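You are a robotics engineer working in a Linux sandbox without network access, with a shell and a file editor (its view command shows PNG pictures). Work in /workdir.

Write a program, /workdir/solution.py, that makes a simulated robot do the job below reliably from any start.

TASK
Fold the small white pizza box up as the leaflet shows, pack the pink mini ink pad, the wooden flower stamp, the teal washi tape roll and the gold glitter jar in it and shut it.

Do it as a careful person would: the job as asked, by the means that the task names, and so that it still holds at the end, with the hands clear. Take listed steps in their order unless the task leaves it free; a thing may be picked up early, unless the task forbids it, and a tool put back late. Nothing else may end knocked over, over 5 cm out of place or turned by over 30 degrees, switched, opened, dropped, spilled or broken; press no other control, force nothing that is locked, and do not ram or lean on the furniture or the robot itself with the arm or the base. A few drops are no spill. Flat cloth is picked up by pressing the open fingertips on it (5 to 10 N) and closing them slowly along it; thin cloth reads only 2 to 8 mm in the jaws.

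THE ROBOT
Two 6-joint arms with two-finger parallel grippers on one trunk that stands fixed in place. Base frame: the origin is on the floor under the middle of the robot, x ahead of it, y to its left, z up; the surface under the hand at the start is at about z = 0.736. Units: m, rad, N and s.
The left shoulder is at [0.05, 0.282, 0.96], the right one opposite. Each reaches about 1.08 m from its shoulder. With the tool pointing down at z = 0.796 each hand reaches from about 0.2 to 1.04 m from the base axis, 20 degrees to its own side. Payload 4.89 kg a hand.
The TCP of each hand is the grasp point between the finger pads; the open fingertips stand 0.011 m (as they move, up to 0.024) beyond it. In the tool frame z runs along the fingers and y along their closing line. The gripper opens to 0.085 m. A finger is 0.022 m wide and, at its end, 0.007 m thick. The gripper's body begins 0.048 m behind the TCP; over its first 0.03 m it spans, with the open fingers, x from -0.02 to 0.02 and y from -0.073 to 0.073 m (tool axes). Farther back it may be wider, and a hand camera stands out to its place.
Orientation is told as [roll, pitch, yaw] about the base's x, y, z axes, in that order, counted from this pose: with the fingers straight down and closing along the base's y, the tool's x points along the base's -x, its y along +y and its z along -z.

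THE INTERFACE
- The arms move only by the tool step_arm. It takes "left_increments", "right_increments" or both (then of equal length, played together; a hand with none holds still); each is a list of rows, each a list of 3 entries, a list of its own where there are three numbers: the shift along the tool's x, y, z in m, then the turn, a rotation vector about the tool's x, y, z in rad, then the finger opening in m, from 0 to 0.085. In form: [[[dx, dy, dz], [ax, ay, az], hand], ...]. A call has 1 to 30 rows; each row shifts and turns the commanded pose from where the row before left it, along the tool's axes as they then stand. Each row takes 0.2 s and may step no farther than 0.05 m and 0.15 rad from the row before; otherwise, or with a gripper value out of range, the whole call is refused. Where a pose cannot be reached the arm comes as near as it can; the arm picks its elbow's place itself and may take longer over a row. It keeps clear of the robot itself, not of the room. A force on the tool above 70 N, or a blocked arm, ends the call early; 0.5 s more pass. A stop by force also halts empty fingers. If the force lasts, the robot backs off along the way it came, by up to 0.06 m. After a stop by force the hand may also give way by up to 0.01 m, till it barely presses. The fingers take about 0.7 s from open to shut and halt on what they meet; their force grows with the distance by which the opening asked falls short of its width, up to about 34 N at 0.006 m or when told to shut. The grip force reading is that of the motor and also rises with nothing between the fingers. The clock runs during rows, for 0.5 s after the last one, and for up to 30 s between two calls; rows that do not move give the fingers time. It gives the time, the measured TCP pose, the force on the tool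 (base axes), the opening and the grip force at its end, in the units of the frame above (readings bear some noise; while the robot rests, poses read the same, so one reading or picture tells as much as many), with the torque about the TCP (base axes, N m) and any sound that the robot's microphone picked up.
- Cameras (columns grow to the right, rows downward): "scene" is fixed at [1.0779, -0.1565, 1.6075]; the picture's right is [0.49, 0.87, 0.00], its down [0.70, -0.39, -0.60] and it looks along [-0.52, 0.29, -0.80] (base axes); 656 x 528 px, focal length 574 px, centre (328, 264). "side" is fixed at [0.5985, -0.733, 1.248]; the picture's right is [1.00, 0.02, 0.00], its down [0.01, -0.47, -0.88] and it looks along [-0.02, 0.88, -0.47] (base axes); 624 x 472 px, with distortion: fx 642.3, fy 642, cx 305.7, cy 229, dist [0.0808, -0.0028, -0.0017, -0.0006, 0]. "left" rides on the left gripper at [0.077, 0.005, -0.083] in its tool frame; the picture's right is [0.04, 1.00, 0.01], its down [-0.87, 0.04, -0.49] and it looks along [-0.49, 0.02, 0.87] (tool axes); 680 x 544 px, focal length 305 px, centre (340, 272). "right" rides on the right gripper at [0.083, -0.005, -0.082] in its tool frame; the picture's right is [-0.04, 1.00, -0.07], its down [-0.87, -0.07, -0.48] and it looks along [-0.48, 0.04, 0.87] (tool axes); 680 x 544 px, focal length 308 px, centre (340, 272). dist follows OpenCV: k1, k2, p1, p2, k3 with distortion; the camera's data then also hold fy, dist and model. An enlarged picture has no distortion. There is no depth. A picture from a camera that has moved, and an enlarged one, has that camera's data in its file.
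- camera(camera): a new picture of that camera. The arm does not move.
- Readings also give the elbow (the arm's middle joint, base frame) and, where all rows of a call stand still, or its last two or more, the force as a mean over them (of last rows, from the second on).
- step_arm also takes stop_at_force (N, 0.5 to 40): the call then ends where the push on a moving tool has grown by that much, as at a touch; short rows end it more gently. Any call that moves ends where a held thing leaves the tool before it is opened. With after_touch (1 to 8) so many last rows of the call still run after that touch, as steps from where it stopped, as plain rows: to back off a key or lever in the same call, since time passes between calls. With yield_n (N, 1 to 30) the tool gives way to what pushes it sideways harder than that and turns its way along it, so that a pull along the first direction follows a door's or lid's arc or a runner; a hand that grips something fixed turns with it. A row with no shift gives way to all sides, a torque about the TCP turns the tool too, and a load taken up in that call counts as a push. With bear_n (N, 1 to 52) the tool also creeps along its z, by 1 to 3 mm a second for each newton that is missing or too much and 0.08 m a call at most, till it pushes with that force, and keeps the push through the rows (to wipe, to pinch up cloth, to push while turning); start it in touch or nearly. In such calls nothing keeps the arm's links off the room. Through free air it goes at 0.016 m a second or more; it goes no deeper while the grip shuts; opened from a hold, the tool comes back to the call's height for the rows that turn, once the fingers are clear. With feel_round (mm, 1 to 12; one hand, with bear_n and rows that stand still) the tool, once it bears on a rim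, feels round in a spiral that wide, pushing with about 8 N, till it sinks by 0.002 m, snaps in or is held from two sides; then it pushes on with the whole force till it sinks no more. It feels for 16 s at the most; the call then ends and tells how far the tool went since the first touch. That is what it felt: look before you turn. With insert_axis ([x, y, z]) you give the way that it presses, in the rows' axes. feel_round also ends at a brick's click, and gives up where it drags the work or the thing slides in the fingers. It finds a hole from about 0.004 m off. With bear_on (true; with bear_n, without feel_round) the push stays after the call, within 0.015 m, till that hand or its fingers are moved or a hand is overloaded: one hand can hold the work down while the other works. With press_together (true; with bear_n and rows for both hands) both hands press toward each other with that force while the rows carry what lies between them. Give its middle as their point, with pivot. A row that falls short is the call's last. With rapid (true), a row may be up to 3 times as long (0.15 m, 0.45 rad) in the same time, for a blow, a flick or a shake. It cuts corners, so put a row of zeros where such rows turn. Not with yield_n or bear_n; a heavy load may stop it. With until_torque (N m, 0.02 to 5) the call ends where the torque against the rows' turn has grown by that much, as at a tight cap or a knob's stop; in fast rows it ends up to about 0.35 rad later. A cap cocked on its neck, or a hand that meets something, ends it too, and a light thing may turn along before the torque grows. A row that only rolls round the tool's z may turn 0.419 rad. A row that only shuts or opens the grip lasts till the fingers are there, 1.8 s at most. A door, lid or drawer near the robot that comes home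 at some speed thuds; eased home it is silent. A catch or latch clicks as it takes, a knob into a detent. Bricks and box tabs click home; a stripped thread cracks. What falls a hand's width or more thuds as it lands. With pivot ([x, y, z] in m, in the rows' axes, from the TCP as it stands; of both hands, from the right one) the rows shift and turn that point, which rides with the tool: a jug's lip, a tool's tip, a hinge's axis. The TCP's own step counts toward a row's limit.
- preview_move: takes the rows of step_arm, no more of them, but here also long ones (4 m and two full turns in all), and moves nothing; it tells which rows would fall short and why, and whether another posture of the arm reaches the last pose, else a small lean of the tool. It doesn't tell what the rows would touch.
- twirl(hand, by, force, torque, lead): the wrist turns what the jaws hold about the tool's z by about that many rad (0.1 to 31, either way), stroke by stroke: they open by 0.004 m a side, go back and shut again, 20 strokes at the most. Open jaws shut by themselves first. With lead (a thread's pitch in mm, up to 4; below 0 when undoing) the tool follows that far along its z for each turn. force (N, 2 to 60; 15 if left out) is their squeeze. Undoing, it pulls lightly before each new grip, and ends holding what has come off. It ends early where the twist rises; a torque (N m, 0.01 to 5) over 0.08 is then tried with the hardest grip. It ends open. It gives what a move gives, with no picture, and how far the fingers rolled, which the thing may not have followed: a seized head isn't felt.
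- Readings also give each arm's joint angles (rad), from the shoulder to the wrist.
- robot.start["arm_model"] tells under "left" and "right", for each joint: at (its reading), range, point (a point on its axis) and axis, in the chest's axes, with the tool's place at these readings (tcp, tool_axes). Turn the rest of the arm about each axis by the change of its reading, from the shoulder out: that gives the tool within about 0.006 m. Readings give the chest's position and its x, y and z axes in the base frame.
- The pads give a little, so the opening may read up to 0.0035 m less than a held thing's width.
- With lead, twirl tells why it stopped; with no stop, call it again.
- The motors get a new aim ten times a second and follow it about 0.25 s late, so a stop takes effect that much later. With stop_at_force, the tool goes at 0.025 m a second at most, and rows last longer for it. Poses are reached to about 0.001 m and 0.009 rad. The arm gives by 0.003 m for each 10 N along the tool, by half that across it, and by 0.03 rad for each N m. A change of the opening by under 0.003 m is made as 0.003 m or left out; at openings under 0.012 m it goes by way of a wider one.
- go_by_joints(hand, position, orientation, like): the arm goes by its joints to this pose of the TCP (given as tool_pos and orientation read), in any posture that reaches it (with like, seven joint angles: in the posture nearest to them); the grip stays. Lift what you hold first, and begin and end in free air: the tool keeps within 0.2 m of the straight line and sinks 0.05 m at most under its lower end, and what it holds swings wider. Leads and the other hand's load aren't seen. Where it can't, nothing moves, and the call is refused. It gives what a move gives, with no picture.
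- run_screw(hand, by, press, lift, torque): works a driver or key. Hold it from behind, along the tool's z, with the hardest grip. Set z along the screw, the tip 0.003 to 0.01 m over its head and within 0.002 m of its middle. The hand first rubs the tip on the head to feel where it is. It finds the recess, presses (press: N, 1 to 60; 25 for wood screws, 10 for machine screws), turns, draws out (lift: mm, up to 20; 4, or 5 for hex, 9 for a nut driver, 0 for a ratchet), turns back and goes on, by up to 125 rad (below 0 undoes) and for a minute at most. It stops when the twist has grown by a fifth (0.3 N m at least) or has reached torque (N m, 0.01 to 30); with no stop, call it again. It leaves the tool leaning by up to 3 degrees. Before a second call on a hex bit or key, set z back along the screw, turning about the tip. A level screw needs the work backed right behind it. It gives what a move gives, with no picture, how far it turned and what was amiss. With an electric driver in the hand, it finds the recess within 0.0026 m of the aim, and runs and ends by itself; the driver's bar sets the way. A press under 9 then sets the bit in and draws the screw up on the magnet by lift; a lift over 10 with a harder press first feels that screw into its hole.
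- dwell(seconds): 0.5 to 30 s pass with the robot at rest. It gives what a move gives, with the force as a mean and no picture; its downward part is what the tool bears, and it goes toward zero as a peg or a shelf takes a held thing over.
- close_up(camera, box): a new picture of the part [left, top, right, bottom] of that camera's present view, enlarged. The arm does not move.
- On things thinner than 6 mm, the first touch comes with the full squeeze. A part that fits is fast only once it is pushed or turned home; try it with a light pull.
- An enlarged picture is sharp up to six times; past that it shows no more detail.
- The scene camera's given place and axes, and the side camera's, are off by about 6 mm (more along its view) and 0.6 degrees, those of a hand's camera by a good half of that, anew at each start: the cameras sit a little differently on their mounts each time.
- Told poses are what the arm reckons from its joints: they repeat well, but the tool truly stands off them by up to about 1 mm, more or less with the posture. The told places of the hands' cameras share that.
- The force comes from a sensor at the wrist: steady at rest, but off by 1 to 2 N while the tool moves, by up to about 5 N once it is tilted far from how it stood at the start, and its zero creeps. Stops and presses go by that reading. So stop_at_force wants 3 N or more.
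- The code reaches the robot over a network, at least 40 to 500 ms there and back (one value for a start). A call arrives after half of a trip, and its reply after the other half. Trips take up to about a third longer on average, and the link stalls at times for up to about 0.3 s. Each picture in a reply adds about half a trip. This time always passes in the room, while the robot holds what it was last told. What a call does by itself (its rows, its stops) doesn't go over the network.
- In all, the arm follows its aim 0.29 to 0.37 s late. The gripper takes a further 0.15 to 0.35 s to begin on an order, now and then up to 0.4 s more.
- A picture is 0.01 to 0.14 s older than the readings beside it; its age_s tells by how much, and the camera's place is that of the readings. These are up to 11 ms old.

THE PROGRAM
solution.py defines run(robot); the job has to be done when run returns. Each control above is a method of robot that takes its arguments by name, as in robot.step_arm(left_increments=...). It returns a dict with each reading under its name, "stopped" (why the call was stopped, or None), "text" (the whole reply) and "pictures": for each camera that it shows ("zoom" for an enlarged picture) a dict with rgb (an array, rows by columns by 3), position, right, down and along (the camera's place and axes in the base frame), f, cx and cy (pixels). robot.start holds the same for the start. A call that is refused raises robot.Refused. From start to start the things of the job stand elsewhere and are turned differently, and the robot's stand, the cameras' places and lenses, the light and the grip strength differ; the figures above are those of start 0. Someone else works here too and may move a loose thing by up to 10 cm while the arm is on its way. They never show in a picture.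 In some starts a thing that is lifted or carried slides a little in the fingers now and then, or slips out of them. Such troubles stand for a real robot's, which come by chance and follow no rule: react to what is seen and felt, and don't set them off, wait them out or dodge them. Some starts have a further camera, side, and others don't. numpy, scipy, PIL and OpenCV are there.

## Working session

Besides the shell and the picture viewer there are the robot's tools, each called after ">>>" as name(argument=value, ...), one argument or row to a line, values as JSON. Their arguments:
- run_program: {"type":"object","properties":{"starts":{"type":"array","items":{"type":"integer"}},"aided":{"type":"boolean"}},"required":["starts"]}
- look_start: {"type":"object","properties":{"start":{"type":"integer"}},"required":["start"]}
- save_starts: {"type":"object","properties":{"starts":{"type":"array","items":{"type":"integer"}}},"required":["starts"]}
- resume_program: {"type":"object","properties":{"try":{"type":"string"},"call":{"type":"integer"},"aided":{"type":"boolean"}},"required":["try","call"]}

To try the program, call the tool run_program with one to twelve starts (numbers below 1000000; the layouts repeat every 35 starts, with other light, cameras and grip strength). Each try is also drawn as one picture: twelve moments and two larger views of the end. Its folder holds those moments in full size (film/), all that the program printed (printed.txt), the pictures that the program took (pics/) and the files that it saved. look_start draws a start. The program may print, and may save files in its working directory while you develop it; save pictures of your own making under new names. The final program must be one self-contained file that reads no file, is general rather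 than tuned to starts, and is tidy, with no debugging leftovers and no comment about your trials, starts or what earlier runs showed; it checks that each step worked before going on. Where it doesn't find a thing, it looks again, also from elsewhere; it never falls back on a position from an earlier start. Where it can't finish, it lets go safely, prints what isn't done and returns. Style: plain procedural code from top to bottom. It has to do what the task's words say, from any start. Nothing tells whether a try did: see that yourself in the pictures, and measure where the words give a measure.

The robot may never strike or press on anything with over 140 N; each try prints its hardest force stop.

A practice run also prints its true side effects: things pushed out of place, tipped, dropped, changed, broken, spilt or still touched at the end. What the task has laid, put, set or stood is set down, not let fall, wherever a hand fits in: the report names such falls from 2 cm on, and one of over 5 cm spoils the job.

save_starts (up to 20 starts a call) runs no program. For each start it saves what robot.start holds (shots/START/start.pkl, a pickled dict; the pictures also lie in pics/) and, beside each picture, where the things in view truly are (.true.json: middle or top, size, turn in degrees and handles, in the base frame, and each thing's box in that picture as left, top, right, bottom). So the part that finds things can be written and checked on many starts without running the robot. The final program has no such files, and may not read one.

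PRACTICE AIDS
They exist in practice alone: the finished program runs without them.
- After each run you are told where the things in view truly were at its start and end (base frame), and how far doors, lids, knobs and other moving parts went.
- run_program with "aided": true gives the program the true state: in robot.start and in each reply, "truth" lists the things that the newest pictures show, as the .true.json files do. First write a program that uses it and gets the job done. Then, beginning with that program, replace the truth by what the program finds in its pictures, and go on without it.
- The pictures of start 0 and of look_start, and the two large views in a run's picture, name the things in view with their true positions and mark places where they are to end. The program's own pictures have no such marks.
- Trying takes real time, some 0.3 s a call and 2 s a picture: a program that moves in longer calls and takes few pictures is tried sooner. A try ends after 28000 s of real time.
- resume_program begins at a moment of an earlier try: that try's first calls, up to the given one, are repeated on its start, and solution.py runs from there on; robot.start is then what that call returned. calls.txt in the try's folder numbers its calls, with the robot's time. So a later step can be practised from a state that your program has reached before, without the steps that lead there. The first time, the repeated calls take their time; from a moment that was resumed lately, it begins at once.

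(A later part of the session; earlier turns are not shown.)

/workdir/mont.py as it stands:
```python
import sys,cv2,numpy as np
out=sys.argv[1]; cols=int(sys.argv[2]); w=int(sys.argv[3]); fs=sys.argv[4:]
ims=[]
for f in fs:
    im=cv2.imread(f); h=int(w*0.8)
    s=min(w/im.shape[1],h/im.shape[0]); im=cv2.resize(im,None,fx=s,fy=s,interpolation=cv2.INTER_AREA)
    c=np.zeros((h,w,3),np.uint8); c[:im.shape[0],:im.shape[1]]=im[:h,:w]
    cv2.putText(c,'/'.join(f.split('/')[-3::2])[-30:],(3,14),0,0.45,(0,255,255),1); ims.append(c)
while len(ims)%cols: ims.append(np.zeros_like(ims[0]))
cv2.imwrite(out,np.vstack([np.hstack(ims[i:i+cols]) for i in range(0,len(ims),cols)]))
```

```bash
cd /workdir && cat src/e_fold.py src/z_run.py mk.py dev/shim.py dev/off.py
```

```text
# ---------------------------------------------------------------- folding

LID_PANELS = ['back', 'lid', 'flap', *both('wing')]
FRONT_PANELS = ['front', 'top', 'inner']
FLAT_AFTER_SIDES = ['floor', *FRONT_PANELS, *LID_PANELS]
FLAT_AFTER_FRONT = ['floor', *LID_PANELS]
TRAY_PANELS = ['front', *both('side', 'back ear')]


def pad_pose(hand, crease, way, out, z):
    """One finger's rubber pad faces a crease from beyond it, so far out and so high."""
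    jaw = 1 if abs(wrap(way + 90 - (90 + 10 * hand))) < 90 else -1
    return box_pose(np.r_[crease, z] + out * heading(way), 40, way + 90 * jaw, roll=10 * jaw, spot=(0, -20 * jaw))


def lift_edge(hand, crease, way, width, squeeze, top):
    """Presses a pad against the cut edge of a flat panel and takes the edge up by friction."""
    def pad(out, z):
        return pad_pose(hand, crease, way, out, z)

    travel({hand: pad(width + 6, 7)})
    move(hand, pad(width + 5, 0.6), pad(width - squeeze, 0.6), step=3, wait=2)
    move(hand, *[pad(width * cos(a) - squeeze, 0.9 + 0.92 * width * sin(a)) for a in range(4, top + 1, 4)],
         step=10, wait=1)
    move(hand, pad(width + 10, 32), pad(width + 10, 55), step=15)


def fold_over(hand, crease, way, width, angle, seconds):
    """Folds a lifted panel well past upright and keeps it there, for it springs back by about half."""
    def pad(out, z):
        return pad_pose(hand, crease, way, out, z)

    def arc(a):
        return pad((width - 7) * cos(a) + 1.5 * sin(a), 1.5 + (width - 7) * sin(a) - 1.5 * cos(a))

    travel({hand: pad(width + 7, 5)})
    move(hand, pad(0.88 * width, 5), pad(0.66 * width, 0.4 * width), *map(arc, np.linspace(60, angle, 8)), step=6)
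    call('dwell', seconds=seconds)
    move(hand, *map(arc, np.linspace(angle, 50, 6)), pad(30, 60), step=10)


def raise_side(side):
    folds, name, crease, way = state['folds'], ('side', side), (76.5 * side, 0), 90 - 90 * side
    for attempt in range(4):
        hold_down(-side, -50 * side, 0, gap=70)
        if folds[name] < 18:
            lift_edge(side, crease, way, 39.5, 14 + 2 * attempt, 48)
            look(FLAT_AFTER_SIDES, [name], [side])
        if folds[name] >= 18:
            fold_over(side, crease, way, 39.5, 150, 30 if folds[name] > 60 else 14)
        look(FLAT_AFTER_SIDES, [name])
        if folds[name] >= 80 - 3 * attempt:
            return
    raise Unfinished('a side wall does not stay up')


def sweep_ear(side, end, start, angle):
    """Swings the ear at the front (-1) or back (+1) end of a side wall inward with the shut fingers."""
    tilt = min(state['folds']['side', side], 88)
    up_wall, off_wall = np.array([side * cos(tilt), 0, sin(tilt)]), np.array([-side * sin(tilt), 0, cos(tilt)])
    along_wall, corner = np.array([0, end, 0]), np.array([76.5 * side, 78.2 * end, 1.5])

    def finger(a, height=13):
        point = (corner + height * up_wall + 30 * (along_wall * cos(a) + off_wall * sin(a))
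                 - 13.5 * (off_wall * cos(a) - along_wall * sin(a)))
        return box_pose(point, 0, inward(side), 12)

    travel({side: finger(start)})
    move(side, *map(finger, np.linspace(start, angle, 17)), step=10, wait=2)
    move(side, *map(finger, (125, 95, 65)), finger(60, 65), step=15)


def nudge_side(side, x):
    def finger(x, z):
        return box_pose((x * side, 0, z), 0, inward(side), 12, spot=(-11, 0))

    travel({side: finger(100, 28)})
    move(side, finger(x, 28), step=6, wait=8)
    move(side, finger(95, 28), finger(95, 70), step=20)


def fold_ears(side):
    folds, ears = state['folds'], {-1: ('front ear', side), 1: ('back ear', side)}
    for attempt in range(4):
        hold_down(-side, -30 * side, 0, gap=50)
        for end, ear in ears.items():
            if folds[ear] < 70:
                sweep_ear(side, end, max(folds[ear], 0) - 32, 156 + 4 * attempt)
        nudge_side(side, 75.5 - 1.5 * attempt)
        look(FLAT_AFTER_SIDES, [('side', side), *ears.values()])
        if folds['side', side] >= 80 - attempt and min(folds[ear] for ear in ears.values()) >= 70 - 4 * attempt:
            return
    raise Unfinished('an ear does not stay folded in')


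def on_inner_wall(front, top, inner, along, off):
    """The y and z of a point so far along the inner wall and so far off its outer face."""
    point = np.array([-81.6, 1.5])
    for angle, width in ((front, 39.1), (front + top, 6.6), (front + top + inner, along)):
        point = point + width * np.array([-cos(angle), sin(angle)])
    return point - off * np.array([sin(angle), cos(angle)])


def roll_front_wall():
    """Pushes the front wall up by its inner wall, and rolls that over the ears with the jaws astride."""
    def finger(y, z, gap=0, roll=0):
        return box_pose((0, y, z), gap, inward(RIGHT), roll=roll, spot=(0, -gap / 2))

    travel({RIGHT: finger(-182, 5)})
    move(RIGHT, *[finger(y, z) for y, z in ((-171, 5), (-164, 16), (-156.7, 22), (-148, 24), (-140, 25))],
         step=4, wait=1)
    rising = [on_inner_wall(front, 14, inner, along, 8) - (5, 7.5)
              for front, inner, along in ((12, 72, 25), (35, 70, 27), (60, 70, 28), (75, 72, 28), (81, 78, 28))]
    move(RIGHT, *[finger(*point) for point in rising], finger(*rising[-1], 0, 5), step=5, wait=1)
    for gap in (13, 20, 28):
        move(RIGHT, finger(*rising[-1], gap, 5), step=2, wait=1)
    for a, roll in ((0, -15), (15, -20), (30, -20), (42, -15), (52, -10), (62, -5), (71, 0)):
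        y, z = -80.5 + 24 * cos(a) + 1.5 * sin(a) + a / 18, 46 - 26 * sin(a) + 1.5 * cos(a) - a / 18
        move(RIGHT, finger(y, z, (y + 84) / cos(roll), roll), step=3, wait=2)


def lock_front_wall():
    """Squeezes the double wall while the other hand bears on its top, until the tabs click into their slots."""
    clicks = state['clicks']
    move(RIGHT, box_pose((0, -75, 10), 24, inward(RIGHT)), step=3, wait=1)
    move(RIGHT, box_pose((0, -78.2, 11), 0, inward(RIGHT)), wait=4)
    above, pressed = (box_pose((-58, -77, z), 0, inward(LEFT), 30, spot=(11, 0)) for z in (50, 34))
    travel({LEFT: above})
    move(LEFT, pressed, step=2, wait=1)
    for _ in range(6):
        set_gap(RIGHT, 12.5)
        if state['clicks'] >= clicks + 2:
            break
        set_gap(RIGHT, 0)
    move(LEFT, raised(above, 75))
    set_gap(RIGHT, 40)


def fold_front():
    folds = state['folds']
    for attempt in range(4):
        hold_down(LEFT, -5, 40, depth=16)
        if folds['inner'] < 15:
            lift_edge(RIGHT, (0, -122.7), -90, 41.3, 18 + attempt, 52)
            look(FLAT_AFTER_FRONT, ['inner'], [RIGHT], y=-60)
        if folds['inner'] >= 15:
            roll_front_wall()
            lock_front_wall()
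            folds.update(top=80, inner=100)
        look(LID_PANELS, ['front', *both('side', 'back ear')])
        if abs(folds['front'] - 90) < 6:
            return
    raise Unfinished('the front wall is not locked')


def fold_back_wall():
    """With the lid held down, stands the tray on its back wall; the box then lies on its lid."""
    def pad(y, z):
        return box_pose((0, y, z), 60, inward(RIGHT), roll=-10, spot=(0, 30))

    def arc(a):
        return pad(85.6 - 164.7 * cos(a) - a / 15, 2 + 164.7 * sin(a) - min(a / 3, 15))

    hold_down(LEFT, -40, 185, gap=70)
    travel({RIGHT: pad(-95, 4)})
    move(RIGHT, arc(0), step=4, wait=1)
    move(RIGHT, *map(arc, range(5, 101, 5)), step=20)
    call('dwell', seconds=10)
    move(RIGHT, *map(arc, range(100, 29, -5)), pad(-65, 160), pad(-65, 180), step=20)


def crease_lid_panel(name, hand, crease, way, width, angle, least, spot):
    """Creases a wing or the flap until it rests at the least angle or more."""
    folds = state['folds']
    firm = [panel for panel in LID_PANELS if panel != name]
    for attempt in range(4):
        hold_down(-hand, *spot, height=110)
        if folds[name] < 18:
            lift_edge(hand, crease, way, width, 17 + attempt, 56)
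            look(firm, [name], [hand], y=190)
        if folds[name] >= 18:
            fold_over(hand, crease, way, width, angle, 20 if folds[name] > 60 else 4)
        look(firm, [name], y=190)
        if folds[name] >= least - 2 * attempt:
            return
    raise Unfinished('a wing or the flap of the lid does not stay folded')


def tip_back():
    """Lays the tray back on its floor."""
    def finger(a):
        point = 20, 81.6 - 110 * cos(a) + 6 * sin(a), 1.5 + 110 * sin(a) + 6 * cos(a)
        return box_pose(point, 0, inward(RIGHT), 27, spot=(11, 0))

    travel({RIGHT: finger(65)}, 160)
    move(RIGHT, *map(finger, range(60, -1, -5)), step=8)
    state['folds']['back'] = 42
    look(TRAY_PANELS, ['back'])


def fold_box():
    turn_blank()
    make_room_for('sides', PANELS)
    for side in (RIGHT, LEFT):
        raise_side(side)
    for side in HANDS:
        fold_ears(side)
    make_room_for('front', FLAT_AFTER_SIDES)
    fold_front()
    make_room_for('lid', LID_PANELS)
    fold_back_wall()
    for side in (RIGHT, LEFT):
        crease_lid_panel(('wing', side), side, (72.35 * side, 185), 90 - 90 * side, 31.15, 170, 88,
                         (-30 * side, 185, 70))
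    crease_lid_panel('flap', LEFT, (-15, 273.7), 90, 30.8, 112, 40, (20, 190, 0, 16))
    tip_back()
    make_room_for('packing', TRAY_PANELS)


# ---------------------------------------------------------------- the job

def begin(robot):
    state.update(robot=robot, reading=robot.start, clicks=0, carrying=False, box=np.array([0, 0, 740.0, -90]),
                 folds=dict.fromkeys(PANELS, 0.0), mounts={hand: np.zeros(6) for hand in HANDS})
    state['aims'] = {hand: (*measured(hand), OPEN) for hand in HANDS}


def run(robot):
    begin(robot)
    find_blank()
    fold_box()
# python3 mk.py [final | RUNDIRPREFIX STAGE] ; optional env X=dev/extra.py appended
import sys,glob,zlib,base64,pickle,os
src=''.join(open(f).read() for f in sorted(glob.glob('src/*.py')))
if sys.argv[1:]!=['final']:
    res='_RESUME=None\n'
    if len(sys.argv)>2:
        f=glob.glob(f'runs/{sys.argv[1]}*/state_{sys.argv[2]}.pkl'); f=min(f,key=len); raw=open(f,'rb').read(); print(f,'call',pickle.loads(raw)['n'])
        res=f'import pickle,zlib,base64\n_RESUME=pickle.loads(zlib.decompress(base64.b64decode({base64.b64encode(zlib.compress(raw))!r})))\n'
    src+=res+open('dev/shim.py').read()+(open(os.environ['X']).read() if os.environ.get('X') else '')
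open('solution.py','w').write(src); compile(src,'s','exec')
# ---- dev shim
import pickle as _pk, time as _tm
np.set_printoptions(precision=1, suppress=True, linewidth=200)
_D = {'n': 0, 'T': {}, 'views': [], 'fresh': set(), 'k': 0}
_AB = {'left side':('side',-1),'right side':('side',1),'left back ear':('back ear',-1),'right back ear':('back ear',1),'left front ear':('front ear',-1),'right front ear':('front ear',1),'back wall':'back','front wall':'front','wall top':'top','inner wall':'inner','lid':'lid','lid flap':'flap','left lid wing':('wing',-1),'right lid wing':('wing',1)}
_SH = dict(zip(_AB.values(),'LS RS LBE RBE LFE RFE BW FW WT IW LID FLAP LW RW'.split()))
def log(*a): print(f"[{_D['n']} {state['reading']['time']:.0f}s]", *a, file=open('log.txt', 'a'))
def _tr(): return ' '.join(f"{_SH[v]}{_D['T'][n]['now']:.0f}" for n, v in _AB.items() if n in _D['fresh'] and abs(_D['T'][n]['now']) > 2)
def _err():
    b = _D['T'].get('box'); return '' if not b else f"true {to_box(1000*np.array(b['centre']))} y{b['yaw']:.0f} t{b['tilt']}"
_call0 = call
def call(control, **kw):
    _D['n'] += 1; r = _call0(control, **kw)
    if control != 'camera' or _D.get('last') != 'camera': _D['fresh'] = set()
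    _D['last'] = control
    for t in r.get('truth') or []:
        n = t['name'].replace('small white pizza ', '').replace('box ', ''); _D['T'][n] = t; _D['fresh'].add(n)
    ex = [l for l in r['text'].split('\n') if l and not l.startswith(('time', 'left', 'right', 'chest', 'stops so'))]
    if ex and control != 'camera': log('>>', str(ex)[:220])
    if control in ('step_arm', 'dwell'):
        print(_D['n'], *[f"{HANDS[h][0]}{to_box(fingertip(h))} F{reading(h,'ft_force')@turn(UP,state['box'][3])} g{1000*reading(h,'grip_width'):.1f}" for h in HANDS if f'{HANDS[h]}_increments' in kw], _tr(), _err(), file=open('trace.txt', 'a'))
    return r
_mv0 = make_view
def make_view(hand, picture, tcp, axes, gap):
    v = _mv0(hand, picture, tcp, axes, gap)
    _D['views'].append(dict(n=_D['n'], hand=hand, tool=(tcp, axes, gap), pic={k: x for k, x in picture.items() if k != 'rgb'}, T={k: _D['T'][k] for k in _D['T']}, box=state['box'].copy(), folds=dict(state['folds']), mounts=dict(state['mounts'])))
    _pk.dump(_D['views'], open('views.pkl', 'wb')); return v
_look0 = look
def look(firm, unsure=(), *a, **k):
    b = state['box'].copy(); v = _look0(firm, unsure, *a, **k)
    log('look d', (state['box'] - b)[[0, 1, 3]], f"q{rim_match(v, state['box'], state['folds'], firm).mean():.2f}", *[f"{_SH[n]}={state['folds'][n]:.0f}" for n in unsure], '|', _tr(), _err()); return v
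def _wrap(name):
    f = globals()[name]
    def g(*a, **k):
        if name in _STAGES:
            _D['k'] += 1
            if _RESUME and _D['k'] < _RESUME['k']: return
            _pk.dump(dict(k=_D['k'], n=_D['n'], state={x: (y.astype(np.float16) if x == 'room' else y) for x, y in state.items() if x not in ('robot', 'reading')}), open(f"state_{_D['k']}.pkl", 'wb'))
            log('== stage', _D['k'], name, str(a)[:24], state['box'])
        r = f(*a, **k)
        if name not in _STAGES: log(name, str(r)[:150] if name != 'search_box' else (r[0], r[2]))
        return r
    globals()[name] = g
_STAGES = 'find_blank turn_blank make_room_for raise_side fold_ears fold_front fold_back_wall crease_lid_panel tip_back pack_things shut_box'.split()
for _n in _STAGES + ['working_pose', 'search_box']:
    if _n in globals(): _wrap(_n)
_begin0 = begin
def begin(robot):
    if 'left_tool_pos' not in robot.start: robot.start.update(robot.dwell(seconds=0.5)); _D['n'] += 1
    _begin0(robot)
    if _RESUME:
        state.update(_RESUME['state']); _D['n'] += _RESUME['n']
        if 'room' in state: state['room'] = state['room'].astype(float)
import pickle,glob,time,sys
for f in sorted(glob.glob('/workdir/src/*.py')): exec(compile(open(f).read(),f,'exec'))
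np.set_printoptions(precision=2,suppress=True,linewidth=200)
def reset():
    state.update(mounts={LEFT:np.zeros(6),RIGHT:np.zeros(6)},folds={n:0.0 for n in PANELS},box=np.array([0,0,740.,0]))
def survey_data(s):
    reset(); d=pickle.load(open(f'/workdir/runs/042_start{s}/survey.pkl','rb'))
    V=[make_view(LEFT if p['hand']=='left' else RIGHT,p,p['tool'][0]*1000,p['tool'][1],85) for p in d['pics']]
    return V,np.r_[d['o']*1000,d['yaw']],d['T']
def draw(view,pose,folds,names,k=2):
    im=cv2.resize(view['rgb'][:,:,::-1].astype(np.uint8),None,fx=k,fy=k); fr=panel_frames(pose,folds)
    for n in names:
        _,px,o=rim_in_view(view,fr,n)
        for p,q in zip(px,o): cv2.line(im,tuple(np.round((p+.5)*k-.5).astype(int)),tuple(np.round((p+.5+2*q)*k-.5).astype(int)),(0,0,255),1)
    return im
def montage(ims,cols,f='/workdir/tmp/a.png'):
    h=max(i.shape[0] for i in ims); w=max(i.shape[1] for i in ims)
    ims=[np.pad(i,((0,h-i.shape[0]),(0,w-i.shape[1]),(0,0))) for i in ims]
    while len(ims)%cols: ims.append(ims[0]*0)
    cv2.imwrite(f,np.vstack([np.hstack(ims[i:i+cols]) for i in range(0,len(ims),cols)]))
```

```bash
cd /workdir && python3 mk.py && ls runs | tail -5 && cat v.sh z.sh
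```

```text
042_start22
042_start27
042_start3
042_start31
042_start8
#!/bin/bash
# montage of the pictures taken in the last (or given) run
d=${3:-$(ls -d runs/* | tail -1)}
python3 mont.py tmp/a.png ${1:-3} ${2:-600} $(ls $d/pics/*.png | grep -v /000_)
#!/bin/bash
d=${3:-$(ls -d runs/* | tail -1)}
python3 mont.py tmp/a.png ${1:-4} ${2:-450} $(ls $d/pics/*.png | grep -v /000_ | grep -v -e side.png -e scene.png)
```

>>> run_program(
  starts=[0,3,22,27],
  aided=true,
)

```text
start 0: the program ran to its end; ended at 568 s after 264 calls; force stops 0; side effects: none; picture: runs/043_start0/film.png
truly, at the start (base frame, m): small white pizza box middle [0.529, 0.179, 0.737], turned -103.0 degrees; pink mini ink pad middle [0.54, -0.125, 0.755], turned -128.0 degrees; small white pizza box inside top [0.531, 0.179, 0.738], turned -103.0 degrees; wooden flower stamp middle [0.573, -0.053, 0.756], turned -129.0 degrees; teal washi tape roll middle [0.61, -0.187, 0.753], turned 85.0 degrees; gold glitter jar middle [0.651, -0.105, 0.757], turned -58.0 degrees; small white pizza box left side middle [0.55, 0.273, 0.737], turned to 0.0 degrees (shut 90.0, open 0.0); small white pizza box left back ear middle [0.648, 0.25, 0.737], turned to 0.0 degrees (shut 90.0, open 0.0); small white pizza box back wall middle [0.628, 0.157, 0.737], turned to -0.0 degrees (shut 90.0, open 0.0); small white pizza box left front ear middle [0.451, 0.296, 0.737], turned to 0.0 degrees (shut 90.0, open 0.0); small white pizza box front wall middle [0.43, 0.202, 0.737], turned to -0.0 degrees (shut 90.0, open 0.0); small white pizza box wall top middle [0.408, 0.207, 0.737], turned to 0.0 degrees (shut 90.0, open 0.0); small white pizza box right side middle [0.508, 0.086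, 0.737], turned to 0.0 degrees (shut 90.0, open 0.0); small white pizza box left lid wing middle [0.743, 0.219, 0.737], turned to 0.0 degrees (shut 90.0, open 0.0); small white pizza box right back ear middle [0.606, 0.064, 0.737], turned to 0.0 degrees (shut 90.0, open 0.0); small white pizza box lid middle [0.721, 0.135, 0.737], turned to 0.0 degrees (shut 90.0, open 0.0)
truly, at the end (base frame, m): small white pizza box middle [0.552, 0.175, 0.737], turned -84.0 degrees; pink mini ink pad middle [0.54, -0.125, 0.755], turned -128.0 degrees; small white pizza box inside top [0.554, 0.175, 0.739], turned -84.0 degrees; wooden flower stamp middle [0.573, -0.053, 0.756], turned -129.0 degrees; teal washi tape roll middle [0.61, -0.187, 0.753], turned 85.0 degrees; gold glitter jar middle [0.651, -0.105, 0.757], turned -58.0 degrees; small white pizza box right side middle [0.56, 0.097, 0.757], turned to 85.2 degrees (shut 90.0, open 0.0); small white pizza box left side middle [0.544, 0.253, 0.757], turned to 85.5 degrees (shut 90.0, open 0.0); small white pizza box left back ear middle [0.629, 0.239, 0.758], turned to 79.3 degrees (shut 90.0, open 0.0); small white pizza box right back ear middle [0.64, 0.127, 0.758], turned to 78.9 degrees (shut 90.0, open 0.0); small white pizza box right front ear middle [0.477, 0.113, 0.758], turned to 83.2 degrees (shut 90.0, open 0.0); small white pizza box left front ear middle [0.466, 0.221, 0.758], turned to 83.5 degrees (shut 90.0, open 0.0); small white pizza box inner wall middle [0.464, 0.166, 0.783], turned to 70.1 degrees (shut 90.0, open 0.0); small white pizza box wall top middle [0.447, 0.165, 0.771], turned to 32.8 degrees (shut 90.0, open 0.0); small white pizza box front wall middle [0.459, 0.166, 0.753], turned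 to 52.5 degrees (shut 90.0, open 0.0); small white pizza box back wall middle [0.653, 0.185, 0.737], turned to -0.0 degrees (shut 90.0, open 0.0)
truly, parts that move: small white pizza box left side turns from 90 (shut) to 0 (open) degrees: 0 at the start, 0 to 143.6 on the way, 85.5 at the end; small white pizza box left back ear turns from 90 (shut) to 0 (open) degrees: 0 at the start, -21.8 to 153.3 on the way, 79.3 at the end; small white pizza box back wall turns from 90 (shut) to 0 (open) degrees: -0 at the start, -1.1 to 0.2 on the way, -0 at the end; small white pizza box left front ear turns from 90 (shut) to 0 (open) degrees: 0 at the start, -21.9 to 153.1 on the way, 83.5 at the end; small white pizza box front wall turns from 90 (shut) to 0 (open) degrees: -0 at the start, -0.1 to 92.2 on the way, 52.5 at the end; small white pizza box wall top turns from 90 (shut) to 0 (open) degrees: 0 at the start, -0.1 to 58.3 on the way, 32.8 at the end; small white pizza box right side turns from 90 (shut) to 0 (open) degrees: 0 at the start, 0 to 143 on the way, 85.2 at the end; small white pizza box left lid wing turns from 90 (shut) to 0 (open) degrees: 0 at the start, 0 to 154.7 on the way, 89.3 at the end

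start 3: the program crashed; ended at 220 s after 82 calls; force stops 0; side effects: none; picture: runs/043_start3/film.png
truly, at the start (base frame, m): small white pizza box middle [0.398, 0.11, 0.742], turned -98.0 degrees; pink mini ink pad middle [0.478, -0.207, 0.76], turned -171.0 degrees; small white pizza box inside top [0.4, 0.11, 0.743], turned -98.0 degrees; wooden flower stamp middle [0.422, -0.152, 0.761], turned -141.0 degrees; teal washi tape roll middle [0.536, -0.162, 0.758], turned 83.0 degrees; gold glitter jar middle [0.5, -0.101, 0.761], turned 170.0 degrees; small white pizza box left lid wing middle [0.609, 0.167, 0.742], turned to 0.0 degrees (shut 90.0, open 0.0); small white pizza box left back ear middle [0.512, 0.19, 0.742], turned to 0.0 degrees (shut 90.0, open 0.0); small white pizza box lid middle [0.593, 0.081, 0.742], turned to 0.0 degrees (shut 90.0, open 0.0); small white pizza box lid flap middle [0.684, 0.068, 0.742], turned to 0.0 degrees (shut 90.0, open 0.0); pizza box leaflet middle [0.876, 0.154, 0.873], turned -84.0 degrees; small white pizza box back wall middle [0.499, 0.095, 0.742], turned to -0.0 degrees (shut 90.0, open 0.0); small goods board middle [0.491, -0.152, 0.744], turned 126.0 degrees; small white pizza box right lid wing middle [0.583, -0.005, 0.742], turned to 0.0 degrees (shut 90.0, open 0.0); small white pizza box left side middle [0.413, 0.206, 0.742], turned to 0.0 degrees (shut 90.0, open 0.0); flowered tea towel middle [0.671, -0.497, 0.761], its own corners [[0.637, -0.351, 0.741], [0.721, -0.469, 0.742], [0.624, -0.584, 0.741], [0.69, -0.493, 0.804]], 22% lying open
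truly, at the end (base frame, m): small white pizza box middle [0.412, 0.115, 0.742], turned -90.0 degrees; pink mini ink pad middle [0.478, -0.207, 0.76], turned -171.0 degrees; small white pizza box inside top [0.414, 0.115, 0.743], turned -90.0 degrees; wooden flower stamp middle [0.422, -0.152, 0.761], turned -141.0 degrees; teal washi tape roll middle [0.536, -0.162, 0.758], turned 83.0 degrees; gold glitter jar middle [0.5, -0.101, 0.761], turned 170.0 degrees; small white pizza box right side middle [0.413, 0.037, 0.761], turned to 84.9 degrees (shut 90.0, open 0.0); small white pizza box left side middle [0.411, 0.212, 0.742], turned to 0.2 degrees (shut 90.0, open 0.0); small white pizza box right front ear middle [0.31, 0.033, 0.761], turned to -8.8 degrees (shut 90.0, open 0.0); small white pizza box right back ear middle [0.513, 0.035, 0.761], turned to -8.8 degrees (shut 90.0, open 0.0); small white pizza box left back ear middle [0.512, 0.212, 0.742], turned to 0.3 degrees (shut 90.0, open 0.0); small white pizza box left front ear middle [0.309, 0.21, 0.742], turned to 0.1 degrees (shut 90.0, open 0.0); small white pizza box front wall middle [0.311, 0.114, 0.742], turned to 0.1 degrees (shut 90.0, open 0.0); small white pizza box back wall middle [0.513, 0.116, 0.742], turned to 0.0 degrees (shut 90.0, open 0.0); small white pizza box wall top middle [0.288, 0.114, 0.742], turned to -0.0 degrees (shut 90.0, open 0.0); small white pizza box inner wall middle [0.265, 0.114, 0.742], turned to -0.0 degrees (shut 90.0, open 0.0)
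truly, parts that move: small white pizza box left lid wing turns from 90 (shut) to 0 (open) degrees: 0 at the start, 0 to 0 on the way, 0 at the end; small white pizza box left back ear turns from 90 (shut) to 0 (open) degrees: 0 at the start, 0 to 0.3 on the way, 0.3 at the end; small white pizza box lid turns from 90 (shut) to 0 (open) degrees: 0 at the start, 0 to 0 on the way, 0 at the end; small white pizza box lid flap turns from 90 (shut) to 0 (open) degrees: 0 at the start, 0 to 0 on the way, 0 at the end; small white pizza box back wall turns from 90 (shut) to 0 (open) degrees: -0 at the start, -0 to 0.1 on the way, 0 at the end; small white pizza box right lid wing turns from 90 (shut) to 0 (open) degrees: 0 at the start, 0 to 0 on the way, 0 at the end; small white pizza box left side turns from 90 (shut) to 0 (open) degrees: 0 at the start, 0 to 0.2 on the way, 0.2 at the end; small white pizza box left front ear turns from 90 (shut) to 0 (open) degrees: 0 at the start, 0 to 0.1 on the way, 0.1 at the end
Traceback (most recent call last):
  File "solution.py", line 945, in run
    fold_box()
    ~~~~~~~~^^
  File "solution.py", line 919, in fold_box
    raise_side(side)
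    ~~~~~~~~~~^^^^^^
  File "solution.py", line 986, in g
    r = f(*a, **k)
  File "solution.py", line 768, in raise_side
    raise Unfinished('a side wall does not stay up')
<run_path>.Unfinished: a side wall does not stay up

start 22: the program crashed; ended at 44 s after 25 calls; force stops 1, the hardest at 70 N; side effects: kit box right front ear is still touched; picture: runs/043_start22/film.png
truly, at the start (base frame, m): small white pizza box middle [0.645, 0.168, 0.749], turned 57.0 degrees; pink mini ink pad middle [0.557, -0.166, 0.766], turned -176.0 degrees; small white pizza box inside top [0.644, 0.169, 0.75], turned 57.0 degrees; wooden flower stamp middle [0.492, -0.156, 0.769], turned -90.0 degrees; teal washi tape roll middle [0.593, -0.082, 0.765], turned 54.0 degrees; gold glitter jar middle [0.508, -0.08, 0.77], turned 126.0 degrees; flowered tea towel middle [0.653, -0.485, 0.769], its own corners [[0.658, -0.335, 0.748], [0.709, -0.47, 0.75], [0.586, -0.557, 0.749], [0.673, -0.486, 0.811]], 22% lying open; small white pizza box back wall middle [0.56, 0.222, 0.749], turned to -0.0 degrees (shut 90.0, open 0.0); small white pizza box left back ear middle [0.509, 0.141, 0.749], turned to 0.0 degrees (shut 90.0, open 0.0); small white pizza box left side middle [0.593, 0.087, 0.749], turned to 0.0 degrees (shut 90.0, open 0.0); small white pizza box right back ear middle [0.612, 0.303, 0.749], turned to 0.0 degrees (shut 90.0, open 0.0); small white pizza box right side middle [0.697, 0.249, 0.749], turned to 0.0 degrees (shut 90.0, open 0.0); small white pizza box lid middle [0.479, 0.274, 0.749], turned to 0.0 degrees (shut 90.0, open 0.0); small goods board middle [0.536, -0.124, 0.752], turned 159.0 degrees; small white pizza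 box front wall middle [0.73, 0.113, 0.749], turned to -0.0 degrees (shut 90.0, open 0.0); small white pizza box left lid wing middle [0.43, 0.203, 0.749], turned to 0.0 degrees (shut 90.0, open 0.0)
truly, at the end (base frame, m): small white pizza box middle [0.639, 0.147, 0.749], turned 25.0 degrees; pink mini ink pad middle [0.557, -0.166, 0.766], turned -176.0 degrees; small white pizza box inside top [0.639, 0.148, 0.75], turned 25.0 degrees; wooden flower stamp middle [0.492, -0.156, 0.769], turned -90.0 degrees; teal washi tape roll middle [0.593, -0.082, 0.765], turned 54.0 degrees; gold glitter jar middle [0.508, -0.08, 0.77], turned 126.0 degrees; small white pizza box right front ear middle [0.77, 0.095, 0.749], turned to -0.0 degrees (shut 90.0, open 0.0); small white pizza box right lid wing middle [0.633, 0.365, 0.749], turned to -0.1 degrees (shut 90.0, open 0.0); small white pizza box front wall middle [0.683, 0.055, 0.749], turned to 0.0 degrees (shut 90.0, open 0.0); small white pizza box wall top middle [0.692, 0.035, 0.749], turned to 0.1 degrees (shut 90.0, open 0.0); small white pizza box inner wall middle [0.702, 0.014, 0.749], turned to 0.0 degrees (shut 90.0, open 0.0); small white pizza box right back ear middle [0.683, 0.279, 0.749], turned to 0.0 degrees (shut 90.0, open 0.0); small white pizza box right side middle [0.726, 0.188, 0.749], turned to 0.0 degrees (shut 90.0, open 0.0); small white pizza box lid middle [0.555, 0.325, 0.749], turned to -0.1 degrees (shut 90.0, open 0.0); small white pizza box lid flap middle [0.516, 0.408, 0.749], turned to 0.0 degrees (shut 90.0, open 0.0); small white pizza box back wall middle [0.596, 0.238, 0.749], turned to 0.1 degrees (shut 90.0, open 0.0)
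truly, parts that move: small white pizza box back wall turns from 90 (shut) to 0 (open) degrees: -0 at the start, -0 to 0.1 on the way, 0.1 at the end; small white pizza box left back ear turns from 90 (shut) to 0 (open) degrees: 0 at the start, 0 to 0 on the way, 0 at the end; small white pizza box left side turns from 90 (shut) to 0 (open) degrees: 0 at the start, 0 to 0 on the way, 0 at the end; small white pizza box right back ear turns from 90 (shut) to 0 (open) degrees: 0 at the start, 0 to 0 on the way, 0 at the end; small white pizza box right side turns from 90 (shut) to 0 (open) degrees: 0 at the start, 0 to 0 on the way, 0 at the end; small white pizza box lid turns from 90 (shut) to 0 (open) degrees: 0 at the start, -0.1 to 0 on the way, -0.1 at the end; small white pizza box front wall turns from 90 (shut) to 0 (open) degrees: -0 at the start, -0 to -0 on the way, 0 at the end; small white pizza box left lid wing turns from 90 (shut) to 0 (open) degrees: 0 at the start, 0 to 0 on the way, 0 at the end
Traceback (most recent call last):
  File "solution.py", line 945, in run
    fold_box()
    ~~~~~~~~^^
  File "solution.py", line 916, in fold_box
    turn_blank()
    ~~~~~~~~~~^^
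  File "solution.py", line 986, in g
    r = f(*a, **k)
  File "solution.py", line 696, in turn_blank
    move_hands(poses(-2), step=12, wait=1)
    ~~~~~~~~~~^^^^^^^^^^^^^^^^^^^^^^^^^^^^
  File "solution.py", line 159, in move_hands
    raise Blocked(stop)
<run_path>.Blocked: stopped in row 20 (left hand): the force on the tool passed its limit at 70 N (the readings are from after the stop); the commanded pose is now the measured one

start 27: the program crashed; ended at 500 s after 218 calls; force stops 0; side effects: kit box lid is still touched; kit box right dust is still touched; picture: runs/043_start27/film.png
truly, at the start (base frame, m): small white pizza box middle [0.823, 0.204, 0.748], turned -5.0 degrees; pink mini ink pad middle [0.746, -0.119, 0.765], turned 162.0 degrees; small white pizza box inside top [0.823, 0.205, 0.75], turned -5.0 degrees; wooden flower stamp middle [0.651, -0.193, 0.767], turned 176.0 degrees; teal washi tape roll middle [0.648, -0.067, 0.765], turned 26.0 degrees; gold glitter jar middle [0.629, -0.123, 0.769], turned 140.0 degrees; small white pizza box left side middle [0.727, 0.212, 0.748], turned to 0.0 degrees (shut 90.0, open 0.0); small white pizza box left back ear middle [0.737, 0.312, 0.748], turned to 0.0 degrees (shut 90.0, open 0.0); small white pizza box left front ear middle [0.718, 0.11, 0.748], turned to -0.0 degrees (shut 90.0, open 0.0); small white pizza box back wall middle [0.832, 0.304, 0.748], turned to -0.0 degrees (shut 90.0, open 0.0); small white pizza box left lid wing middle [0.755, 0.41, 0.748], turned to 0.0 degrees (shut 90.0, open 0.0); small white pizza box front wall middle [0.814, 0.103, 0.748], turned to -0.0 degrees (shut 90.0, open 0.0); small white pizza box wall top middle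 [0.812, 0.08, 0.748], turned to 0.0 degrees (shut 90.0, open 0.0); small white pizza box lid middle [0.841, 0.4, 0.748], turned to 0.0 degrees (shut 90.0, open 0.0); small white pizza box inner wall middle [0.809, 0.057, 0.748], turned to 0.0 degrees (shut 90.0, open 0.0); small white pizza box right side middle [0.919, 0.195, 0.748], turned to 0.0 degrees (shut 90.0, open 0.0)
truly, at the end (base frame, m): small white pizza box middle [0.615, 0.141, 0.748], turned -72.0 degrees; pink mini ink pad middle [0.746, -0.119, 0.765], turned 162.0 degrees; small white pizza box inside top [0.617, 0.141, 0.75], turned -72.0 degrees; wooden flower stamp middle [0.651, -0.193, 0.767], turned 176.0 degrees; teal washi tape roll middle [0.648, -0.067, 0.765], turned 26.0 degrees; gold glitter jar middle [0.629, -0.123, 0.769], turned 140.0 degrees; small white pizza box lid middle [0.803, 0.201, 0.748], turned to 0.1 degrees (shut 90.0, open 0.0); small white pizza box right lid wing middle [0.827, 0.134, 0.763], turned to 95.5 degrees (shut 90.0, open 0.0); small white pizza box left lid wing middle [0.779, 0.284, 0.749], turned to 1.4 degrees (shut 90.0, open 0.0); small white pizza box back wall middle [0.712, 0.172, 0.748], turned to -0.1 degrees (shut 90.0, open 0.0); small white pizza box right back ear middle [0.711, 0.112, 0.77], turned to 80.5 degrees (shut 90.0, open 0.0); small white pizza box lid flap middle [0.891, 0.229, 0.748], turned to 0.0 degrees (shut 90.0, open 0.0); small white pizza box left back ear middle [0.677, 0.219, 0.769], turned to 79.8 degrees (shut 90.0, open 0.0); small white pizza box right side middle [0.639, 0.066, 0.768], turned to 83.8 degrees (shut 90.0, open 0.0); small white pizza box left side middle [0.592, 0.215, 0.768], turned to 85.5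 degrees (shut 90.0, open 0.0); small white pizza box right front ear middle [0.554, 0.064, 0.77], turned to 82.1 degrees (shut 90.0, open 0.0)
truly, parts that move: small white pizza box left side turns from 90 (shut) to 0 (open) degrees: 0 at the start, 0 to 143.5 on the way, 85.5 at the end; small white pizza box left back ear turns from 90 (shut) to 0 (open) degrees: 0 at the start, -21.5 to 152.6 on the way, 79.8 at the end; small white pizza box left front ear turns from 90 (shut) to 0 (open) degrees: -0 at the start, -21.5 to 152.4 on the way, 83.5 at the end; small white pizza box back wall turns from 90 (shut) to 0 (open) degrees: -0 at the start, -1 to 1.6 on the way, -0.1 at the end; small white pizza box left lid wing turns from 90 (shut) to 0 (open) degrees: 0 at the start, 0 to 1.5 on the way, 1.4 at the end; small white pizza box front wall turns from 90 (shut) to 0 (open) degrees: -0 at the start, -0.1 to 92.5 on the way, 52.6 at the end; small white pizza box wall top turns from 90 (shut) to 0 (open) degrees: 0 at the start, -0.1 to 58.7 on the way, 34.4 at the end; small white pizza box lid turns from 90 (shut) to 0 (open) degrees: 0 at the start, 0 to 0.1 on the way, 0.1 at the end
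Traceback (most recent call last):
  File "solution.py", line 945, in run
    fold_box()
    ~~~~~~~~^^
  File "solution.py", line 927, in fold_box
    crease_lid_panel(('wing', side), side, (72.35 * side, 185), 90 - 90 * side, 31.15, 170, 88,
    ~~~~~~~~~~~~~~~~^^^^^^^^^^^^^^^^^^^^^^^^^^^^^^^^^^^^^^^^^^^^^^^^^^^^^^^^^^^^^^^^^^^^^^^^^^^
  File "solution.py", line 986, in g
    r = f(*a, **k)
  File "solution.py", line 896, in crease_lid_panel
    fold_over(hand, crease, way, width, angle, 20 if folds[name] > 60 else 4)
    ~~~~~~~~~^^^^^^^^^^^^^^^^^^^^^^^^^^^^^^^^^^^^^^^^^^^^^^^^^^^^^^^^^^^^^^^^
  File "solution.py", line 751, in fold_over
    move(hand, pad(0.88 * width, 5), pad(0.66 * width, 0.4 * width), *map(arc, np.linspace(60, angle, 8)), step=6)
    ~~~~^^^^^^^^^^^^^^^^^^^^^^^^^^^^^^^^^^^^^^^^^^^^^^^^^^^^^^^^^^^^^^^^^^^^^^^^^^^^^^^^^^^^^^^^^^^^^^^^^^^^^^^^^^
  File "solution.py", line 166, in move
    move_hands({hand: poses}, step, wait)
    ~~~~~~~~~~^^^^^^^^^^^^^^^^^^^^^^^^^^^
  File "solution.py", line 159, in move_hands
    raise Blocked(stop)
<run_path>.Blocked: out of reach
```

```bash
cd /workdir && cut -c1-230 runs/043_start0/log.txt
```

```text
[0 0s] == stage 1 find_blank () [  0.   0. 740. -90.]
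[12 10s] search_box (array([ 529.4,  178.1,  736.3, -103. ]), np.float64(0.7641292563588434))
[24 30s] == stage 2 turn_blank () [ 530.   179.6  735.4 -102.9]
[24 30s] working_pose [530.  179.6 735.4 -82. ]
[32 43s] search_box (array([530.5, 179.9, 735.4, -86. ]), np.float64(0.8797026228469648))
[32 43s] look d [ 0.5  0.2 16.9] q0.88 |  true [-0.2 -0.5  1.6] y-86 t0
[32 43s] == stage 3 make_room_for ('sides', {'floor': {'pa [530.5 179.9 735.4 -86. ]
[32 43s] == stage 4 raise_side (1,) [530.5 179.9 735.4 -86. ]
[41 67s] look d [0.6 5.3 0.1] q0.80 RS=21 | RS22 true [ 0.1 -1.1  1.6] y-86 t0
[46 95s] >> ['stopped in row 3 (left hand): the held thing left the tool; the commanded pose is now the measured one']
[50 99s] look d [ 0.6 -0.5  0.2] q0.84 RS=85 | RS85 RBE-8 RFE-8 true [ 0.6 -0.7  1.6] y-86 t0
[50 99s] == stage 5 raise_side (-1,) [531.7 184.6 735.4 -85.7]
[59 121s] look d [ 1.6 -4.6 -0.1] q0.91 LS=21 | LS22 RS85 RBE-8 RFE-8 true [-0.  -1.3  1.6] y-86 t0
[64 150s] >> ['stopped in row 3 (right hand): the held thing left the tool; the commanded pose is now the measured one']
[68 154s] look d [ 0.3  0.1 -0.1] q0.78 LS=85 | LS86 RS85 LBE-9 RBE-8 LFE-9 RFE-8 true [ 0.2 -0.6  1.6] y-86 t0
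[68 154s] == stage 6 fold_ears (-1,) [533.6 180.2 735.4 -86. ]
[80 188s] >> ['stopped in row 3 (right hand): the held thing left the tool; the commanded pose is now the measured one']
[84 191s] look d [0.8 0.1 0.1] q0.81 LS=86 LFE=80 LBE=78 | LS86 RS85 LBE80 RBE-8 LFE79 RFE-8 true [ 0.3 -0.4  1.6] y-86 t0
[84 191s] == stage 7 fold_ears (1,) [534.4 180.3 735.4 -85.9]
[96 224s] >> ['stopped in row 3 (left hand): the held thing left the tool; the commanded pose is now the measured one']
[100 226s] look d [0.3 0.6 0.2] q0.82 RS=85 RFE=80 RBE=78 | LS86 RS86 LBE80 RBE79 LFE79 RFE80 true [ 0.8 -0.8  1.6] y-86 t0
[100 226s] == stage 8 make_room_for ('front', ['floor', 'fro [534.7 180.9 735.4 -85.7]
[100 226s] == stage 9 fold_front () [534.7 180.9 735.4 -85.7]
[109 247s] search_box (array([388.5, 218.5, 735.4, -85.4]), np.float64(0.46120639742479397))
[121 262s] search_box (array([540.7, 181.8, 735.4, -85.3]), np.float64(0.8715731159044648))
[125 268s] look d [5.7 0.8 0.3] q0.96 IW=13 | LS86 RS85 LBE80 RBE79 LFE79 RFE80 IW26 true [-0.3 -0.4  1.6] y-85 t0
[129 271s] look d [-0.3  0.2 -0.1] q0.94 FW=0 LS=85 RS=85 LBE=78 RBE=78 | LS86 RS85 LBE80 RBE79 LFE79 RFE80 IW26 true [-0.1 -0.2  1.6] y-85 t0
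[138 292s] look d [ 2.4 -0.3  0. ] q0.97 IW=38 | LS86 RS85 LBE80 RBE79 LFE79 RFE80 FW4 true [-0.5 -0.6  1.6] y-85 t0
[149 318s] >> ['stopped in row 3 (right hand): the held thing left the tool; the commanded pose is now the measured one']
[174 360s] look d [7.2 0.2 0. ] q0.89 FW=90 LS=85 RS=86 LBE=78 RBE=78 | LS86 RS85 LBE79 RBE79 LFE84 RFE83 FW53 WT32 IW74 true [-0.3 -0.8  1.6] y-85 t0
[174 360s] == stage 10 make_room_for ('lid', ['back', 'lid',  [549.8 181.8 735.4 -85.4]
[174 360s] == stage 11 fold_back_wall () [549.8 181.8 735.4 -85.4]
[181 392s] == stage 12 crease_lid_panel (('wing', 1), 1, (72.35, [549.8 181.8 735.4 -85.4]
[182 393s] >> ['stopped in row 3 (left hand): the held thing left the tool; the commanded pose is now the measured one']
[191 414s] look d [ 3.4  1.5 -0.3] q0.79 RW=3 | LS86 RS85 LBE79 RBE79 true [ 0.2 -1.3  1.6] y-86 t0
[192 415s] >> ['stopped in row 3 (left hand): the held thing left the tool; the commanded pose is now the measured one']
[196 418s] look d [-0.2  1.  -0. ] q0.87 RW=0 | LS86 RS85 LBE79 RBE79 true [ 1.1 -1.2  1.6] y-86 t0
[205 441s] look d [1.2 4.  0.3] q0.79 RW=32 | LS86 RS85 LBE79 RBE79 RW31 true [ 0.2 -1.3  1.6] y-85 t0
[210 459s] >> ['stopped in row 3 (left hand): the held thing left the tool; the commanded pose is now the measured one']
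[214 464s] look d [-0.2  0.1 -0. ] q0.87 RW=91 | LS86 RS85 LBE79 RBE79 RW90 true [ 1.3 -1.2  1.6] y-85 t0
[214 464s] == stage 13 crease_lid_panel (('wing', -1), -1, (-72. [554.1 188.3 735.4 -85.6]
[223 485s] look d [ 1.9 -9.   0.3] q0.92 LW=26 | LS86 RS85 LBE79 RBE79 LW26 RW90 true [ 1.2 -2.1  1.6] y-85 t0
[228 503s] >> ['stopped in row 3 (right hand): the held thing left the tool; the commanded pose is now the measured one']
[232 508s] look d [-0.2  0.3 -0.1] q0.83 LW=90 | LS86 RS85 LBE79 RBE79 LW89 RW90 true [ 0.6 -1.9  1.6] y-85 t0
[232 508s] == stage 14 crease_lid_panel ('flap', -1, (-15, 273.7 [555.8 179.7 735.4 -85.4]
[241 528s] look d [-2.8 -3.3  1.2] q0.82 FLAP=12 | LS86 RS85 LBE79 RBE79 FLAP34 LW89 RW90 true [ 0.3 -1.1  1.6] y-84 t0
[245 532s] look d [ 0.4 -0.7  0. ] q0.73 FLAP=12 | LS86 RS85 LBE79 RBE79 FLAP34 LW89 RW90 true [ 0.6 -1.4  1.6] y-84 t0
[254 552s] look d [-0.2  0.6 -0.1] q0.80 FLAP=12 | LS86 RS85 LBE79 RBE79 FLAP45 LW89 RW90 true [ 1.2 -1.4  1.6] y-84 t0
[258 556s] look d [ 0.2 -0.5 -0. ] q0.74 FLAP=45 | LS86 RS85 LBE79 RBE79 FLAP45 LW89 RW90 true [ 0.7 -1.5  1.6] y-84 t0
[258 556s] == stage 15 tip_back () [553.4 175.9 735.4 -84.3]
[264 568s] look d [-0.2 -0.7  0.1] q0.82 BW=-1 | LS86 RS85 LBE79 RBE79 LFE84 RFE83 FW52 WT33 IW70 true [ 0.  -1.3  1.6] y-84 t0
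[264 568s] == stage 16 make_room_for ('packing', ['front', (' [553.3 175.2 735.4 -84.2]
```

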